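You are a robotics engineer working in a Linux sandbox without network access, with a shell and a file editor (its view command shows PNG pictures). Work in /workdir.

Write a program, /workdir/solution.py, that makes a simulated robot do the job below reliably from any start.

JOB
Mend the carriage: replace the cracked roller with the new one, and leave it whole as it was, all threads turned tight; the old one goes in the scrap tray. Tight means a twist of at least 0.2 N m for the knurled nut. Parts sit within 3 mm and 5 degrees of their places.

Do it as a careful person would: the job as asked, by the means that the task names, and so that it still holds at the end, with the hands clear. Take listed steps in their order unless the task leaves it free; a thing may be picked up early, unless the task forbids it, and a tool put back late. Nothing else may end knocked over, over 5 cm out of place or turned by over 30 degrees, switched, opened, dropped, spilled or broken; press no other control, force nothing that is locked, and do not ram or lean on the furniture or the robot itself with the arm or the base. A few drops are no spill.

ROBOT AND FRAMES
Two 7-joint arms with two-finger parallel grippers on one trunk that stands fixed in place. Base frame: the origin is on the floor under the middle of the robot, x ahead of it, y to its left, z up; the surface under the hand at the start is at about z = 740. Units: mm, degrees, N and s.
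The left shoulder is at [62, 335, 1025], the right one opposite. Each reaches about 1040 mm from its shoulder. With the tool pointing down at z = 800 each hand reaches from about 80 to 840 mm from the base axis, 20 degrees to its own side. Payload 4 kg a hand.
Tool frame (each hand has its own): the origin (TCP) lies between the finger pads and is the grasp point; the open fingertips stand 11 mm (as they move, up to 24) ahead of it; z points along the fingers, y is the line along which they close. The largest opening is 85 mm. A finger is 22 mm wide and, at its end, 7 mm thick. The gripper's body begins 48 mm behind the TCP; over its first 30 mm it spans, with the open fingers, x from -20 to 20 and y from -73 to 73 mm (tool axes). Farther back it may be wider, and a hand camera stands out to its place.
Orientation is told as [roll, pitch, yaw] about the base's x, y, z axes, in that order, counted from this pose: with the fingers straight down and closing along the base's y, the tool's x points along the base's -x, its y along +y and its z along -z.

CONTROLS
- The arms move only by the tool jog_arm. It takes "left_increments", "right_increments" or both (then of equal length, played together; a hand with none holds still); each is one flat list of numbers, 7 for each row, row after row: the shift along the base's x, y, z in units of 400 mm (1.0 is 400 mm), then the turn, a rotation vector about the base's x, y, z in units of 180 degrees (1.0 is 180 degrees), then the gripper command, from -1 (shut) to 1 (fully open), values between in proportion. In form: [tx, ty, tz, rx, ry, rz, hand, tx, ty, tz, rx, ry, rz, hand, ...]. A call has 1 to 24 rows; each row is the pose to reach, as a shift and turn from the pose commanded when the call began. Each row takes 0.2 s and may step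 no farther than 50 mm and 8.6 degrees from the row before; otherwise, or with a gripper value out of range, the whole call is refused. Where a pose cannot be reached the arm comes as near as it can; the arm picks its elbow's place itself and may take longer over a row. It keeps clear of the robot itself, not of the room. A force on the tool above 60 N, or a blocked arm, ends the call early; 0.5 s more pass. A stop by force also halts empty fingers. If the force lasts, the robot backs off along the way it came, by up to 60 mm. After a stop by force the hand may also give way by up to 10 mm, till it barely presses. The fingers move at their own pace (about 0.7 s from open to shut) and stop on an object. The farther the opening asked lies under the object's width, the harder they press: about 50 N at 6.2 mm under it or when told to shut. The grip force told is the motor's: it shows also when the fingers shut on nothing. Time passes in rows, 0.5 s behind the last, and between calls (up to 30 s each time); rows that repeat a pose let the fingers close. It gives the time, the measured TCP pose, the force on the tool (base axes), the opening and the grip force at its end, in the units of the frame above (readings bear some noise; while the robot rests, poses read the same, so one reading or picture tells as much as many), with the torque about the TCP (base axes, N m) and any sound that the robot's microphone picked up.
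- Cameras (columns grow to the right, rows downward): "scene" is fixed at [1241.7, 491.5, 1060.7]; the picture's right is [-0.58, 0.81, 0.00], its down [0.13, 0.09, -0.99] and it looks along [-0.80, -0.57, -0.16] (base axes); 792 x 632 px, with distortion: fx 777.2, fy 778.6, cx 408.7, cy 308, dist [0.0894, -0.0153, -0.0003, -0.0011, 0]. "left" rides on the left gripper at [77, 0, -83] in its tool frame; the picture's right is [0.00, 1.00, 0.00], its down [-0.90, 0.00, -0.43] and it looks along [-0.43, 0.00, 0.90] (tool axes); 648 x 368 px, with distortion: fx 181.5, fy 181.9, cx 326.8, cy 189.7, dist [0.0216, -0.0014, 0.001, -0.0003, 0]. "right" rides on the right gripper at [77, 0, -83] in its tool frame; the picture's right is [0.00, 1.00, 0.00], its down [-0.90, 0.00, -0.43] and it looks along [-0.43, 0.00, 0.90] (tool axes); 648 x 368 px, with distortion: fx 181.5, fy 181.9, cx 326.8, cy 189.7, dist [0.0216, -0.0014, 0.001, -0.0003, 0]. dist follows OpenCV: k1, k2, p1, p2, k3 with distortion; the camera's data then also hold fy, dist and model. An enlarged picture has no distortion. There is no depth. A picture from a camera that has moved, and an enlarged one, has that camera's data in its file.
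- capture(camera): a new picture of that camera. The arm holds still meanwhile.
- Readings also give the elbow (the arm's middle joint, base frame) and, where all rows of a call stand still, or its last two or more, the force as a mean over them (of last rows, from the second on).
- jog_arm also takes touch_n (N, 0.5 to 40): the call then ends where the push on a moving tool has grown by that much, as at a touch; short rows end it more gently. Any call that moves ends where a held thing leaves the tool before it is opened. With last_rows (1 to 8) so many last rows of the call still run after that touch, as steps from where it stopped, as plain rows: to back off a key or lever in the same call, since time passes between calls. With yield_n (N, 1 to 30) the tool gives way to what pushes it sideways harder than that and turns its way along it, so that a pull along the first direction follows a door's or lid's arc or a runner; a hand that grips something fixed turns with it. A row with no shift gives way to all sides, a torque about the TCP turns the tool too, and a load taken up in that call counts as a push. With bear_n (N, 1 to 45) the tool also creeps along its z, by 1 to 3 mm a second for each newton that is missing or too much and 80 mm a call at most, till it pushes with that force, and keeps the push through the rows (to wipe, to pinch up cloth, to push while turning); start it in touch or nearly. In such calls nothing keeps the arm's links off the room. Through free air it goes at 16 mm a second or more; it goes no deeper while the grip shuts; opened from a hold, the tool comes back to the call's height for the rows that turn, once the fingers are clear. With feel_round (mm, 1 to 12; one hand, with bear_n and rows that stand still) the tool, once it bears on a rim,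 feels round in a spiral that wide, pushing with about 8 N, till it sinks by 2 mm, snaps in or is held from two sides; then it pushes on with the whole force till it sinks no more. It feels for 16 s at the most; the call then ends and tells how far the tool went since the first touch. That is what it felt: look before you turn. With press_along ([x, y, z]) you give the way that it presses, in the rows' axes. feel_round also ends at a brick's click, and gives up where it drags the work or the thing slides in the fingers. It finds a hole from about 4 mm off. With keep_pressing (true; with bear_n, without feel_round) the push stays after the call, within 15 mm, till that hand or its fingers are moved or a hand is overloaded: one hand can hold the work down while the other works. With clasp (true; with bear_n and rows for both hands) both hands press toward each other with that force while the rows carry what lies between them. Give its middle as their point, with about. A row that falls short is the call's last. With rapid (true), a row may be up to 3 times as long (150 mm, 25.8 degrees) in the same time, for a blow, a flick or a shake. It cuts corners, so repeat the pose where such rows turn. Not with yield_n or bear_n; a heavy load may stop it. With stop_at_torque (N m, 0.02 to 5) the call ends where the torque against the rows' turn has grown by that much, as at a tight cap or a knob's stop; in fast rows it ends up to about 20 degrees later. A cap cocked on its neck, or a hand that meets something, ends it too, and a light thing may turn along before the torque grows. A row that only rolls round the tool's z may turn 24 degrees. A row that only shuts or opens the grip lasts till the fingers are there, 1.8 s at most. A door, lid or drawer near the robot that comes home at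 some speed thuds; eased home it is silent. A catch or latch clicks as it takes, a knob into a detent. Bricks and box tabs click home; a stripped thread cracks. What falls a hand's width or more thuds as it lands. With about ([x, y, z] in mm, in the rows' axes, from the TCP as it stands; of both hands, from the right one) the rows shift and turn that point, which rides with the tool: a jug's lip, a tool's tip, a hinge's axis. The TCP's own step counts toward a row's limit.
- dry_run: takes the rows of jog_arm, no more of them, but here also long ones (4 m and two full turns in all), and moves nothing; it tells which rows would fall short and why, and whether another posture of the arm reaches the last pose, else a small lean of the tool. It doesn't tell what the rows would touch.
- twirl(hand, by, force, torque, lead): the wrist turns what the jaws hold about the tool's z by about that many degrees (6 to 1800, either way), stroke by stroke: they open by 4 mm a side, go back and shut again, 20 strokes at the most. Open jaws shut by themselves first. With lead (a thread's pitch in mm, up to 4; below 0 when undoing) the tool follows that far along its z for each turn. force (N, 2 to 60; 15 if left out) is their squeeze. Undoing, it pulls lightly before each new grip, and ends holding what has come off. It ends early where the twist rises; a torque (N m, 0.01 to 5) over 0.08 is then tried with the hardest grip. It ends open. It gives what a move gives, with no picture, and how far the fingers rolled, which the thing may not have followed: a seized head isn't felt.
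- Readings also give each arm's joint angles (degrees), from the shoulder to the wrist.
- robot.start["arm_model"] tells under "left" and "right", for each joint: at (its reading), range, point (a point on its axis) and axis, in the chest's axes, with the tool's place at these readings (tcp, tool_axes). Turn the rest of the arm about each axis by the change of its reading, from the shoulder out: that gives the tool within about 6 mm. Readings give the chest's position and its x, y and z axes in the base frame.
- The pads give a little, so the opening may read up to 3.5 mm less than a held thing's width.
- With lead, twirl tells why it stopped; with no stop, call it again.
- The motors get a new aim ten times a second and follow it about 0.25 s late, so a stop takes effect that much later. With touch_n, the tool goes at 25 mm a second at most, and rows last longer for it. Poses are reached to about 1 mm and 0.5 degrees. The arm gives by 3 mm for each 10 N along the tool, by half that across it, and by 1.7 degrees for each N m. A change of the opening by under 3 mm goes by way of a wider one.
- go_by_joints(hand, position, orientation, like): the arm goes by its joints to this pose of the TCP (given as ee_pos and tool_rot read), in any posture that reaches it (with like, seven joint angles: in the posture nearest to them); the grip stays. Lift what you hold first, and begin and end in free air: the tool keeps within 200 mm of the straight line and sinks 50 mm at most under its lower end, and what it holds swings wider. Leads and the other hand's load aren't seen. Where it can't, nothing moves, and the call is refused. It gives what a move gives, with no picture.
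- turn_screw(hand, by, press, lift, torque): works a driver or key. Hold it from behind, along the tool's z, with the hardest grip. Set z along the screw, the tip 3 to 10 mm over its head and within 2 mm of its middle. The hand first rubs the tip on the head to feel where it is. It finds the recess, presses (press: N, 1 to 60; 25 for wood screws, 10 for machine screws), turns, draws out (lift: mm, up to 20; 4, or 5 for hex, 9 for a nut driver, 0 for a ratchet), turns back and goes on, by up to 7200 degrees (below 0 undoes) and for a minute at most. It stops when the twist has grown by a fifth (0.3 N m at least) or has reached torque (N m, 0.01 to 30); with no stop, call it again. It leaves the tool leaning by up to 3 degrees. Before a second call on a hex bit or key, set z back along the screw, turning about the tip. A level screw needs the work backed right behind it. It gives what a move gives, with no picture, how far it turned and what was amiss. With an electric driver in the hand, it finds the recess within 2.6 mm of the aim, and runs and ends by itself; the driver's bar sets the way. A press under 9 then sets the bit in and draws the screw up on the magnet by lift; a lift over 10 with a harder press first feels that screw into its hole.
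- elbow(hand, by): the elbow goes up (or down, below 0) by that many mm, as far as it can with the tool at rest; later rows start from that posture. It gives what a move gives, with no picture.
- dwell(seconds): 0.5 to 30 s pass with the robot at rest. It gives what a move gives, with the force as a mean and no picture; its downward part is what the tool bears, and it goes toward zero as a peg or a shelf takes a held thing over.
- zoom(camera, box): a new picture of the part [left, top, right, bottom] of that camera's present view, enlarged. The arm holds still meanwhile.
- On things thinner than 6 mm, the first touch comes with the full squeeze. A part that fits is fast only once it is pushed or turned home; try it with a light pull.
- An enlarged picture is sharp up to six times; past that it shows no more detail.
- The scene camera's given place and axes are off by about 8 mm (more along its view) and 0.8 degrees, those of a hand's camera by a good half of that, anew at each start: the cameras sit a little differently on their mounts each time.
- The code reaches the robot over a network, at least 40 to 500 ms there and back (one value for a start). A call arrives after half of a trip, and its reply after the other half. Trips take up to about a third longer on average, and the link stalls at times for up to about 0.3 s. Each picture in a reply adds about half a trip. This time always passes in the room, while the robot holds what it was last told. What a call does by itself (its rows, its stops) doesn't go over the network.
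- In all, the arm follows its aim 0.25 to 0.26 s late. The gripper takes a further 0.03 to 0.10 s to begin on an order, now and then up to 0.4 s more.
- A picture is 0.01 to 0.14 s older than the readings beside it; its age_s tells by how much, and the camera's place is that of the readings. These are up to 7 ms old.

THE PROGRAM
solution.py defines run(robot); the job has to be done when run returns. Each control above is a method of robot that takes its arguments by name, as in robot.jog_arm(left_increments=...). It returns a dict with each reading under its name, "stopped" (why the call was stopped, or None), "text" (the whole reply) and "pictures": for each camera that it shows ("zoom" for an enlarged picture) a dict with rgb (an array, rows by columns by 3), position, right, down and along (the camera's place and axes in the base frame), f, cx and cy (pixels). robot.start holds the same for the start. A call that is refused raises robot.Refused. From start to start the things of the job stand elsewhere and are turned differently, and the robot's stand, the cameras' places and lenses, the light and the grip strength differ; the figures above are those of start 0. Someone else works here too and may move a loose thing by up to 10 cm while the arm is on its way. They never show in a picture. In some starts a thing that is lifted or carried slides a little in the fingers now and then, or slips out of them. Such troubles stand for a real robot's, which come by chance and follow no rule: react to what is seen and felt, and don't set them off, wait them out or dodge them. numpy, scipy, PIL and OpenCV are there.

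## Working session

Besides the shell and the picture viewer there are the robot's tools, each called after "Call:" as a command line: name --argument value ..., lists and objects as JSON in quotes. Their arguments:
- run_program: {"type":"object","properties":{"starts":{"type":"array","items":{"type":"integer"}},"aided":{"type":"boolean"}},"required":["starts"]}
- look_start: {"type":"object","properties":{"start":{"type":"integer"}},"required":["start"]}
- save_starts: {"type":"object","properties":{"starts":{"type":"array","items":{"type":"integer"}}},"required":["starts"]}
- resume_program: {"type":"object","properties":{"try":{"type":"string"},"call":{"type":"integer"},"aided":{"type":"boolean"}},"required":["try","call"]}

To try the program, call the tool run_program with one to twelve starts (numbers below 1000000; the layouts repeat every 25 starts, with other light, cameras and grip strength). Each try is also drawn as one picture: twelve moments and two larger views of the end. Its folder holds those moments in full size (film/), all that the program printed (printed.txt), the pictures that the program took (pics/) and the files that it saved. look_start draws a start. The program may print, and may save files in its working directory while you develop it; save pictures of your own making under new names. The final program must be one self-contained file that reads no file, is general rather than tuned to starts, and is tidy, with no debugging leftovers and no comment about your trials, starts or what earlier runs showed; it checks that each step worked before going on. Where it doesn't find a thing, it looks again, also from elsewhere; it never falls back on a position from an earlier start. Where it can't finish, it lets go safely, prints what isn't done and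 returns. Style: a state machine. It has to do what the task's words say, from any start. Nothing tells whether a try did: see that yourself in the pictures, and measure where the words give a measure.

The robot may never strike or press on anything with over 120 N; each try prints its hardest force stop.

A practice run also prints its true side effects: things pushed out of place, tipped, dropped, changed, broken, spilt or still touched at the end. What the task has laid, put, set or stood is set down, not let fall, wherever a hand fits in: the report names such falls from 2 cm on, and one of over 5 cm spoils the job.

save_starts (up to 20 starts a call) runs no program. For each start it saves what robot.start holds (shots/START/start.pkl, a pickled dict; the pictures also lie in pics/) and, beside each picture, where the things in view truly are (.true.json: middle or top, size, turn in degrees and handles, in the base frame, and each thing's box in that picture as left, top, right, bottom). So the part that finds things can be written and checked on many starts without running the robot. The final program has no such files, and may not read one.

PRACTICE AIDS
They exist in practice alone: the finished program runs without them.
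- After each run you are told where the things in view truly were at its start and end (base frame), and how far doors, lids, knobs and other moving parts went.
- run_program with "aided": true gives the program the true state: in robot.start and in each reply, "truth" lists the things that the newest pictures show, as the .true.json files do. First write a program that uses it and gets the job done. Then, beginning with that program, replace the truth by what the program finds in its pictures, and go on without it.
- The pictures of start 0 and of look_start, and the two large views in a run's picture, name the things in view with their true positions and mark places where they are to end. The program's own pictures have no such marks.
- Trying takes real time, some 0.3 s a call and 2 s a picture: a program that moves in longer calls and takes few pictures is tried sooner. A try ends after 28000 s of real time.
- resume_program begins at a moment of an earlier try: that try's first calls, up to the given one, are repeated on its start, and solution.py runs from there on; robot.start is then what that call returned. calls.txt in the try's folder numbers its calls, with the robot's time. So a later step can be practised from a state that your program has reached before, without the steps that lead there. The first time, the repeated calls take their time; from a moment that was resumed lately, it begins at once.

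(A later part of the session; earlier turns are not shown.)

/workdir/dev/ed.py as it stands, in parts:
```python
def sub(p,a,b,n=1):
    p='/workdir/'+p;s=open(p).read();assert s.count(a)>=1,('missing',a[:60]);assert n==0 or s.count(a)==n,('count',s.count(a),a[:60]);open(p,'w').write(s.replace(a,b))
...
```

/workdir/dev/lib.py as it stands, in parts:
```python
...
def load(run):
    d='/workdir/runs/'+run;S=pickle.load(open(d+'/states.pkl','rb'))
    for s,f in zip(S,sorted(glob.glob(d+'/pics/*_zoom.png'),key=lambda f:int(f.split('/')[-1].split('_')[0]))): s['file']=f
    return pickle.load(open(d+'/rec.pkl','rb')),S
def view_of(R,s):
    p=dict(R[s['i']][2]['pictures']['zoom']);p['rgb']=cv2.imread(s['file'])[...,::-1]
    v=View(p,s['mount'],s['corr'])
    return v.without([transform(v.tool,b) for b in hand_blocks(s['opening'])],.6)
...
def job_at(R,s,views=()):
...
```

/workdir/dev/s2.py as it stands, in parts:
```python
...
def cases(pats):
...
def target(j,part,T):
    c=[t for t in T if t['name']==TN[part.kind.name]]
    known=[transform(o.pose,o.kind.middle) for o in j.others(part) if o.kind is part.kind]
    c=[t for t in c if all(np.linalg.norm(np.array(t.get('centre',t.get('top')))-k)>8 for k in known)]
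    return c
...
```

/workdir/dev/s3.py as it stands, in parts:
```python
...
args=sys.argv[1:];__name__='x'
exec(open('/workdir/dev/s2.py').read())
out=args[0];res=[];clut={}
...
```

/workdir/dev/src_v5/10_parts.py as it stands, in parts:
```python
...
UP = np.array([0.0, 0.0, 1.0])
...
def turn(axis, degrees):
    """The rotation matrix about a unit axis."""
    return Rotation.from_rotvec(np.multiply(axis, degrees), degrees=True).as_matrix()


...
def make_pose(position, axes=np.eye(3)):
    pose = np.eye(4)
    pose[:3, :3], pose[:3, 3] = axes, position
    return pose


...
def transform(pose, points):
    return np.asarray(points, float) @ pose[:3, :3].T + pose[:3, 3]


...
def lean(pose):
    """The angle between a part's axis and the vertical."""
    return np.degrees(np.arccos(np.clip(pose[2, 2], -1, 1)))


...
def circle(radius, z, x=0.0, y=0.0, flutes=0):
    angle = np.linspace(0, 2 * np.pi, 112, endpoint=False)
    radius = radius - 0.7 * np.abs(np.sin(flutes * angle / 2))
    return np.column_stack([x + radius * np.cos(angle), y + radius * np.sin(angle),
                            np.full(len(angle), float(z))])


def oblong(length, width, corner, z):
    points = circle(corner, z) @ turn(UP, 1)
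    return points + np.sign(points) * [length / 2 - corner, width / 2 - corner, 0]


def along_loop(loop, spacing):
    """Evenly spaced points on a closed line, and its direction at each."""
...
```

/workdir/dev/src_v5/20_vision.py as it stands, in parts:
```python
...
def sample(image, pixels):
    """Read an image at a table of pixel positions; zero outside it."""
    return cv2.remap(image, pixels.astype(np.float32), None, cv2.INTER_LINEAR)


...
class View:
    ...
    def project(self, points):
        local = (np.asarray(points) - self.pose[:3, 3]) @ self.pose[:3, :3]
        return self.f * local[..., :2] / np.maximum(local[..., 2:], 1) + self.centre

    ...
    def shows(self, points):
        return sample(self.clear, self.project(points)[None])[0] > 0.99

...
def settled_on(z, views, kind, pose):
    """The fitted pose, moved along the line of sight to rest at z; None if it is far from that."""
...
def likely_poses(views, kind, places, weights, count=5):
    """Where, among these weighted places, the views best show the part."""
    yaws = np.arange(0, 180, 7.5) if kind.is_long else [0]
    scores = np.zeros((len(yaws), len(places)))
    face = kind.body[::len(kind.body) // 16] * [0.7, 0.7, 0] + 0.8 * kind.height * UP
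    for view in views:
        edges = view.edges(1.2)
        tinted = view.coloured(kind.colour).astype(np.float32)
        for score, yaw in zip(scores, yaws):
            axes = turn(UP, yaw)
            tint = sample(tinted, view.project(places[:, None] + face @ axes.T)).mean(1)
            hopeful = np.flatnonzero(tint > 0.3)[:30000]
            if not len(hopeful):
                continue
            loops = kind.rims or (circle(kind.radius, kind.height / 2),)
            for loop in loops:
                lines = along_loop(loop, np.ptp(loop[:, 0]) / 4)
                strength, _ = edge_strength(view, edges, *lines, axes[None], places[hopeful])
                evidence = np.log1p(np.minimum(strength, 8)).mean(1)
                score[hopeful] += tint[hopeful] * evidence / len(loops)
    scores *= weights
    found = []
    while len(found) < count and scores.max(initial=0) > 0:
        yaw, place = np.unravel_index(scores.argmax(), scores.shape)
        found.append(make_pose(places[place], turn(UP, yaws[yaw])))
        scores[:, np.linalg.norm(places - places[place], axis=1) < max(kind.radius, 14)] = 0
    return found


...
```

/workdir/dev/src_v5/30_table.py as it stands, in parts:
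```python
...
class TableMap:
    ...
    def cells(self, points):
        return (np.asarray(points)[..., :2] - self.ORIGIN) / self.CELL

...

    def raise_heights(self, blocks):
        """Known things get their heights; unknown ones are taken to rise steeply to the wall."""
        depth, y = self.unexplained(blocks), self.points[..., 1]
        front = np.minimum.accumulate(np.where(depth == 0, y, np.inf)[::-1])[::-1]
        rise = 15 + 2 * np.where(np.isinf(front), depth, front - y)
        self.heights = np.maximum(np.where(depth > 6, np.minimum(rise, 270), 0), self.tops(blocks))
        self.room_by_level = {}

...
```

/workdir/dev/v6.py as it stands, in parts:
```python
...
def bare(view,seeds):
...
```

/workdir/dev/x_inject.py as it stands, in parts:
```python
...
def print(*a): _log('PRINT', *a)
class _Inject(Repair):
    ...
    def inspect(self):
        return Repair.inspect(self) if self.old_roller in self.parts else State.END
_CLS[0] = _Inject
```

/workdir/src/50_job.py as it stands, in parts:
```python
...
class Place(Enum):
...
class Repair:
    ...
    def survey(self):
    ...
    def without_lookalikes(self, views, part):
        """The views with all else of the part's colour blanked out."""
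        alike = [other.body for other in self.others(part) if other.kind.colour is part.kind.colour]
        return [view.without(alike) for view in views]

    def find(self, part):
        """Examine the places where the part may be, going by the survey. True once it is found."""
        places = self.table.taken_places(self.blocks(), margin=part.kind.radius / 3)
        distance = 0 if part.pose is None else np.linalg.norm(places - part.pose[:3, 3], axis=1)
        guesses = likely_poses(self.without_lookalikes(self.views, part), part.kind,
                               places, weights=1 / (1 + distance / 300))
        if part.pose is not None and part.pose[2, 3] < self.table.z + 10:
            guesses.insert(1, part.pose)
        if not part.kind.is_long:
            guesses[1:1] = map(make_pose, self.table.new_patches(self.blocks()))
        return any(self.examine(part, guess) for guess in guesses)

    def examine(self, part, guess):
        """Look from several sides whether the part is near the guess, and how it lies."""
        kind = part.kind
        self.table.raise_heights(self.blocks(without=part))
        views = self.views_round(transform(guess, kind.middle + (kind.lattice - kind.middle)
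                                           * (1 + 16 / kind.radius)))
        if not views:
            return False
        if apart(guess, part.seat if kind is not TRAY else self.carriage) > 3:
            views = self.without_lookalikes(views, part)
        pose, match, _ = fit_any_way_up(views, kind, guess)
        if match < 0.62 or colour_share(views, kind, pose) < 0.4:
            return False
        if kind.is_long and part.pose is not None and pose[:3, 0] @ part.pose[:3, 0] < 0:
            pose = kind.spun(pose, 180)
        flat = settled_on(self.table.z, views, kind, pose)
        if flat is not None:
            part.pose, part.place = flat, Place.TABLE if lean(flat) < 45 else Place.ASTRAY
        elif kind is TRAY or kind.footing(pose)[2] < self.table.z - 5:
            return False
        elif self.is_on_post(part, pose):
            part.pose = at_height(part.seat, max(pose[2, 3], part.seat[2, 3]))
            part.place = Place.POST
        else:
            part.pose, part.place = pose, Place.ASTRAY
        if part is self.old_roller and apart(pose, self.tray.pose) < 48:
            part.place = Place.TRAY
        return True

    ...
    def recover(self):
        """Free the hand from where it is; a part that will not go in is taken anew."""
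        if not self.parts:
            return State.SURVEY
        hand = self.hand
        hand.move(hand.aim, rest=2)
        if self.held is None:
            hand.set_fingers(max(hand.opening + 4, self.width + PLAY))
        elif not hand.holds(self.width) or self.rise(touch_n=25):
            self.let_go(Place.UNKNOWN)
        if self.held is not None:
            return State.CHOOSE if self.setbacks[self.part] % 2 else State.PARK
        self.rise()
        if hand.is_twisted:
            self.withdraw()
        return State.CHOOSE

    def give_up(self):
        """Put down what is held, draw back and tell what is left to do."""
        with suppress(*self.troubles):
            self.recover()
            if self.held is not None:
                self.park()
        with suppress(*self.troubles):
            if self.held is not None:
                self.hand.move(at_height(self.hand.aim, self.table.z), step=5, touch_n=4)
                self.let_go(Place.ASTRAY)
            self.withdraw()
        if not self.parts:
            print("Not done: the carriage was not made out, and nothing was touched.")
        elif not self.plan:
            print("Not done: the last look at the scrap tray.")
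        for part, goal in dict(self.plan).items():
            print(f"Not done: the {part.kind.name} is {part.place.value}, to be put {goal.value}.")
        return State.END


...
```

View /tmp/a.png

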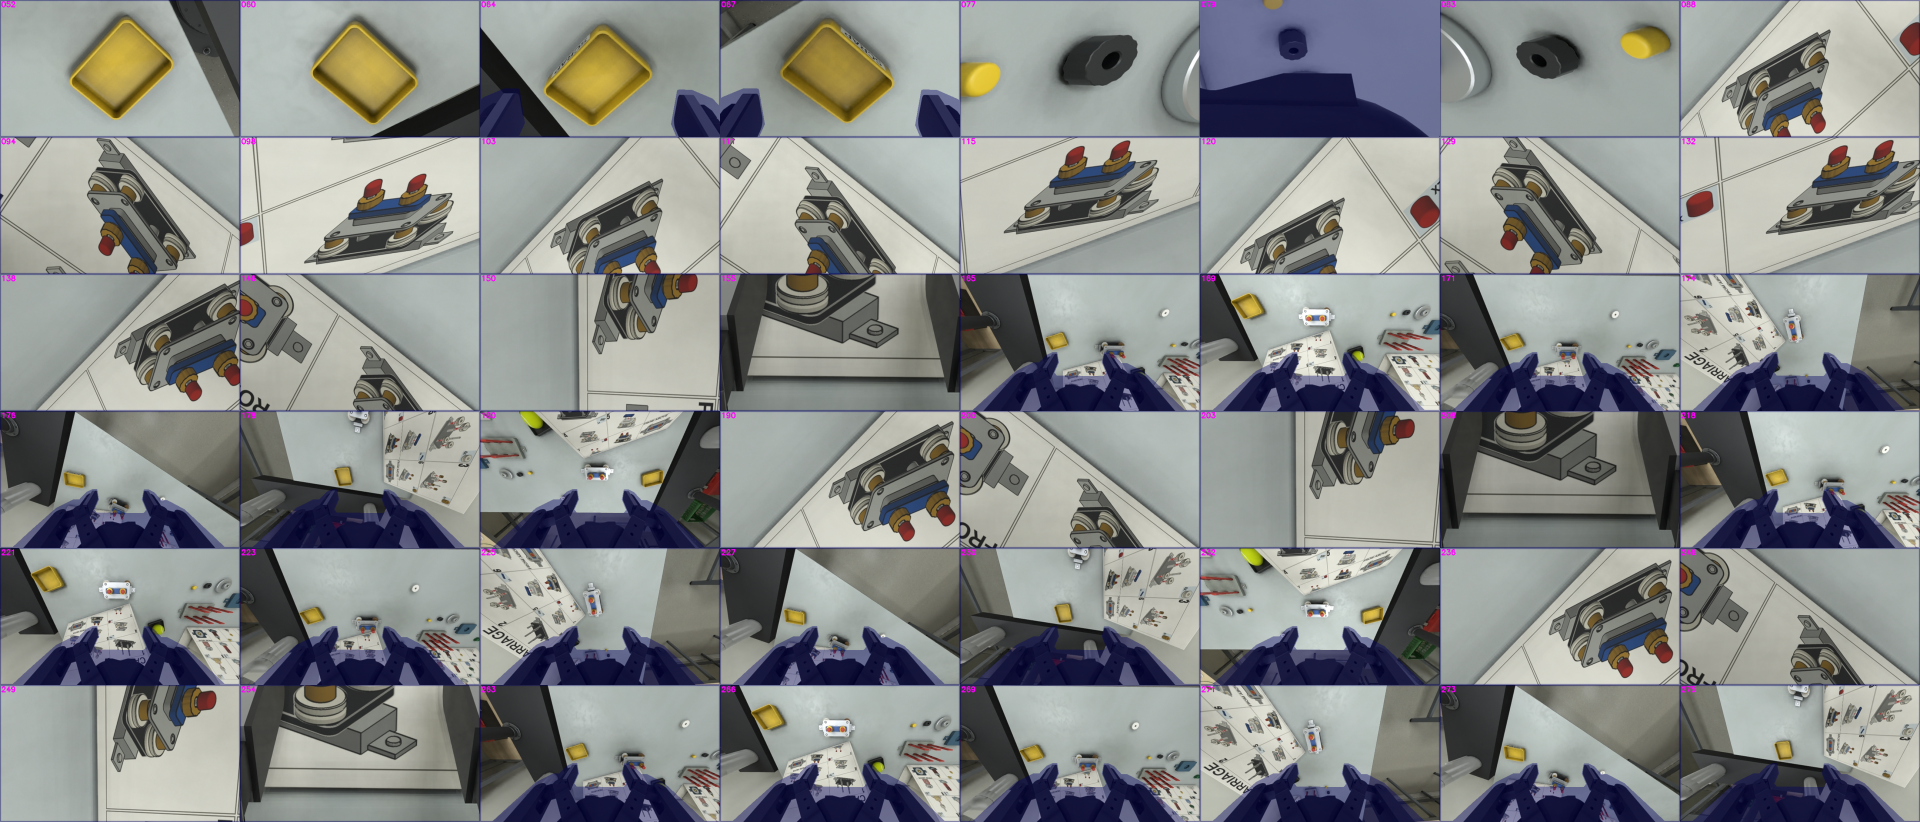

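```bash
cd /workdir && python3 - <<'EOF'
exec(open('dev/ed.py').read())
V='src/20_vision.py';T='src/30_table.py';J='src/50_job.py'
sub(V,'''    """Where, among these weighted places, the views best show the part."""
    yaws = np.arange(0, 180, 7.5) if kind.is_long else [0]
    scores = np.zeros((len(yaws), len(places)))
''','''    """Where, among these weighted places, the views best show the part.

    A place gains only a little by showing in more views than another.
    """
    yaws = np.arange(0, 180, 7.5) if kind.is_long else [0]
    scores = np.zeros((len(yaws), len(places)))
''')
sub(V,'''    scores *= weights
''','''    shown = sum(sample(view.clear, view.project(places[:, None] + face)).mean(1) for view in views)
    scores *= weights / (3 + shown)
''')
sub(T,'''    def raise_heights(self''','''    def bare_share(self, places, radius):
        """For each place, the share of a circle round it that lies on bare table."""
        rings = places[:, None] + circle(radius, 0)[::4]
        return sample(self.bare.astype(np.float32), self.cells(rings)).mean(1)

    def raise_heights(self''')
sub(J,'''        guesses = likely_poses(self.without_lookalikes(self.views, part), part.kind,
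                               places, weights=1 / (1 + distance / 300))
''','''        weights = (1 + self.table.bare_share(places, part.kind.radius + 25)) / (1 + distance / 300)
        views = self.without_lookalikes(self.views, part)
        guesses = likely_poses(views, part.kind, places, weights)
''')
sub(J,'''        flat = settled_on(self.table.z, views, kind, pose)
        if flat is not None:
''','''        flat = settled_on(self.table.z, views, kind, pose)
        if part.pose is None and (flat is None or lean(flat) > 45):
            return False    # a part that has not been handled stands on the table
        if flat is not None:
''')
sub(J,'''        for part, goal in dict(self.plan).items():
            print(f"Not done: the {part.kind.name} is {part.place.value}, to be put {goal.value}.")
''','''        undone = [(part, goal) for part, goal in dict(self.plan).items() if part.place is not goal]
        for part, goal in undone:
            print(f"Not done: the {part.kind.name} is {part.place.value}, to be put {goal.value}.")
''')
EOF
python3 - <<'EOF'
import pickle
D=pickle.load(open('/tmp/r1.pkl','rb'))+pickle.load(open('/tmp/r2.pkl','rb'))
n=sorted((len(c['places']),c['kind'],c['run']) for c in D);print(n[:3],n[-6:])
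import cv2,numpy as np
for n in (0,32766,32767,40000):
    try: print(n,cv2.remap(np.zeros((5,5),'f4'),np.zeros((n,16,2),'f4'),None,cv2.INTER_LINEAR).shape)
    except Exception as e: print(n,type(e),str(e)[-120:])
EOF
```

```text
[(2437, 'thread cap', '021_start84'), (2447, 'thread cap', '021_start81'), (2480, 'thread cap', '021_start84')] [(27400, 'scrap tray', '022_start79'), (27453, 'scrap tray', '017_start61'), (27495, 'scrap tray', '024_start205'), (27669, 'scrap tray', '028_start23'), (27988, 'scrap tray', '028_start12'), (29077, 'scrap tray', '028_start18')]
0 <class 'cv2.error'> 2.0) /io/opencv/modules/imgproc/src/imgwarp.cpp:1703: error: (-215:Assertion failed) !_map1.empty() in function 'remap'

32766 (32766, 16)
32767 <class 'cv2.error'> on failed) dst.cols < SHRT_MAX && dst.rows < SHRT_MAX && src.cols < SHRT_MAX && src.rows < SHRT_MAX in function 'remap'

40000 <class 'cv2.error'> on failed) dst.cols < SHRT_MAX && dst.rows < SHRT_MAX && src.cols < SHRT_MAX && src.rows < SHRT_MAX in function 'remap'
```

```bash
cd /workdir && python3 - <<'EOF'
exec(open('dev/ed.py').read())
V='src/20_vision.py';T='src/30_table.py';J='src/50_job.py'
sub(V,'''    return cv2.remap(image, pixels.astype(np.float32), None, cv2.INTER_LINEAR)
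''','''    pieces = np.array_split(pixels.astype(np.float32), len(pixels) // 30000 + 1)    # remap's limit
    return np.concatenate([cv2.remap(image, piece, None, cv2.INTER_LINEAR) for piece in pieces])
''')
sub(V,"np.flatnonzero(tint > 0.3)[:30000]","np.flatnonzero(tint > 0.3)")
sub(J,'''        undone = [(part, goal) for part, goal in dict(self.plan).items() if part.place is not goal]
''','')
sub(J,'''        if not self.parts:
            print("Not done: the carriage was not made out, and nothing was touched.")
        elif not self.plan:
''','''        undone = [(part, goal) for part, goal in dict(self.plan).items() if part.place is not goal]
        if not self.parts:
            print("Not done: the carriage was not made out, and nothing was touched.")
        elif not undone:
''')
EOF
cat > dev/s7.py <<'EOF'
# real find() on logged first surveys: distance of each guess from the truth
import sys
args=sys.argv[1:];__name__='x'
exec(open('/workdir/dev/s2.py').read())
surroundings, _ = along_loop(oblong(290, 180, 70, 0), 6)
for run,gi,R,s,g,T in cases(args):
    if gi: continue
    views=[view_of(R,dict(x,corr=s['corr'])) for x in g]
    j=job_at(R,s,views);j.table.survey(views,transform(j.carriage,surroundings));o=[]
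    for part in j.parts:
        if part.place is not Place.UNKNOWN: continue
        t=target(j,part,T)[0];c=np.array(t.get('centre',t.get('top')));d=[]
        j.examine=lambda p,gs: d.append(round(np.linalg.norm(gs[:2,3]-c[:2])))
        j.find(part);o.append(d)
        part.pose=make_pose([c[0],c[1],j.table.z],turn(UP,t['yaw']));part.place=Place.TABLE
    print(run,o,'roller in',sum(v.shows(c[None])[0] for v in views),'views',c[:2])
EOF
export OMP_NUM_THREADS=1; python3 dev/s7.py 028 > /tmp/o1 & python3 dev/s7.py 024 >/tmp/o2; wait; cat /tmp/o1 /tmp/o2; sh dev/build.sh final; python3 dev/names.py
```

```text
028_start12 [[2, 71, 64, 67, 69], [3, 282, 263, 222, 218]] roller in 6 views [ 811. -201.]
028_start13 [[1, 65, 69, 67, 67], [2, 621, 601, 554, 586]] roller in 6 views [470.  28.]
028_start14 [[0, 69, 66, 72, 68], [0, 429, 410, 450, 404]] roller in 5 views [672.  40.]
028_start15 [[4, 70, 66, 72, 68], [1, 588, 570, 526, 584]] roller in 6 views [517.  61.]
028_start16 [[1, 67, 499, 66, 67], [3, 315, 291, 304, 266]] roller in 4 views [774. -14.]
028_start17 [[1, 67, 67, 68, 65], [0, 527, 508, 468, 524]] roller in 5 views [568.  28.]
028_start18 [[4, 64, 84, 74, 70], [3, 316, 273, 300, 402]] roller in 4 views [831. 157.]
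028_start19 [[1, 65, 67, 65, 67], [2, 330, 310, 244, 270]] roller in 4 views [762.  39.]
028_start20 [[2, 66, 70, 69, 73], [1, 19, 364, 554, 460]] roller in 4 views [863. 160.]
028_start21 [[2, 66, 70, 67, 69], [2, 360, 336, 348, 310]] roller in 6 views [730.   1.]
028_start22 [[5, 68, 67, 73, 71], [3, 282, 264, 242, 544]] roller in 3 views [864.  45.]
028_start23 [[4, 656, 67, 70, 70], [3, 320, 298, 243, 228]] roller in 5 views [ 780. -219.]
024_start200 [[1, 67, 68, 67, 68], [2, 272, 253, 203, 219]] roller in 6 views [ 822. -137.]
024_start201 [[6, 63, 63, 72, 68], [2, 234, 332, 240, 282]] roller in 5 views [846. -64.]
024_start202 [[3, 71, 65, 67, 70], [2, 339, 282, 320, 367]] roller in 4 views [759.  66.]
024_start203 [[2, 66, 71, 70, 66], [1, 390, 432, 21, 415]] roller in 5 views [600.  83.]
024_start204 [[5, 67, 73, 66, 61], [1, 418, 399, 350, 153]] roller in 6 views [ 697. -228.]
024_start205 [[2, 71, 72, 66, 69], [2, 480, 460, 489, 442]] roller in 5 views [620.  90.]
024_start206 [[2, 70, 67, 64, 71], [1, 370, 412, 301, 364]] roller in 4 views [787.   0.]
024_start207 [[2, 68, 66, 70, 68], [3, 620, 600, 579, 18]] roller in 6 views [486.  18.]
024_start208 [[3, 69, 68, 71, 69], [2, 438, 421, 361, 374]] roller in 6 views [ 656. -126.]
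024_start209 [[1, 67, 80, 65, 67], [3, 348, 288, 239, 246]] roller in 4 views [906.  62.]
024_start210 [[5, 74, 538, 67, 67], [1, 544, 520, 463, 337]] roller in 7 views [ 552. -173.]
024_start211 [[3, 65, 81, 75, 69], [1, 240, 220, 175, 226]] roller in 6 views [ 845. -100.]
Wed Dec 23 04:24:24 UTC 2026
unused globals ['run']
unknown attrs ['Refused', 'dry_run', 'elbow', 'fun', 'integers', 'jog_arm', 'start', 'value', 'x', 'zoom']
unused methods [] unread attrs set()
long lines []
```

```bash
cd /workdir && cp -r src dev/src_v6; grep -n "truth\|logger\|open(" solution.py | head; wc -l solution.py
```

```text
1775 solution.py
```

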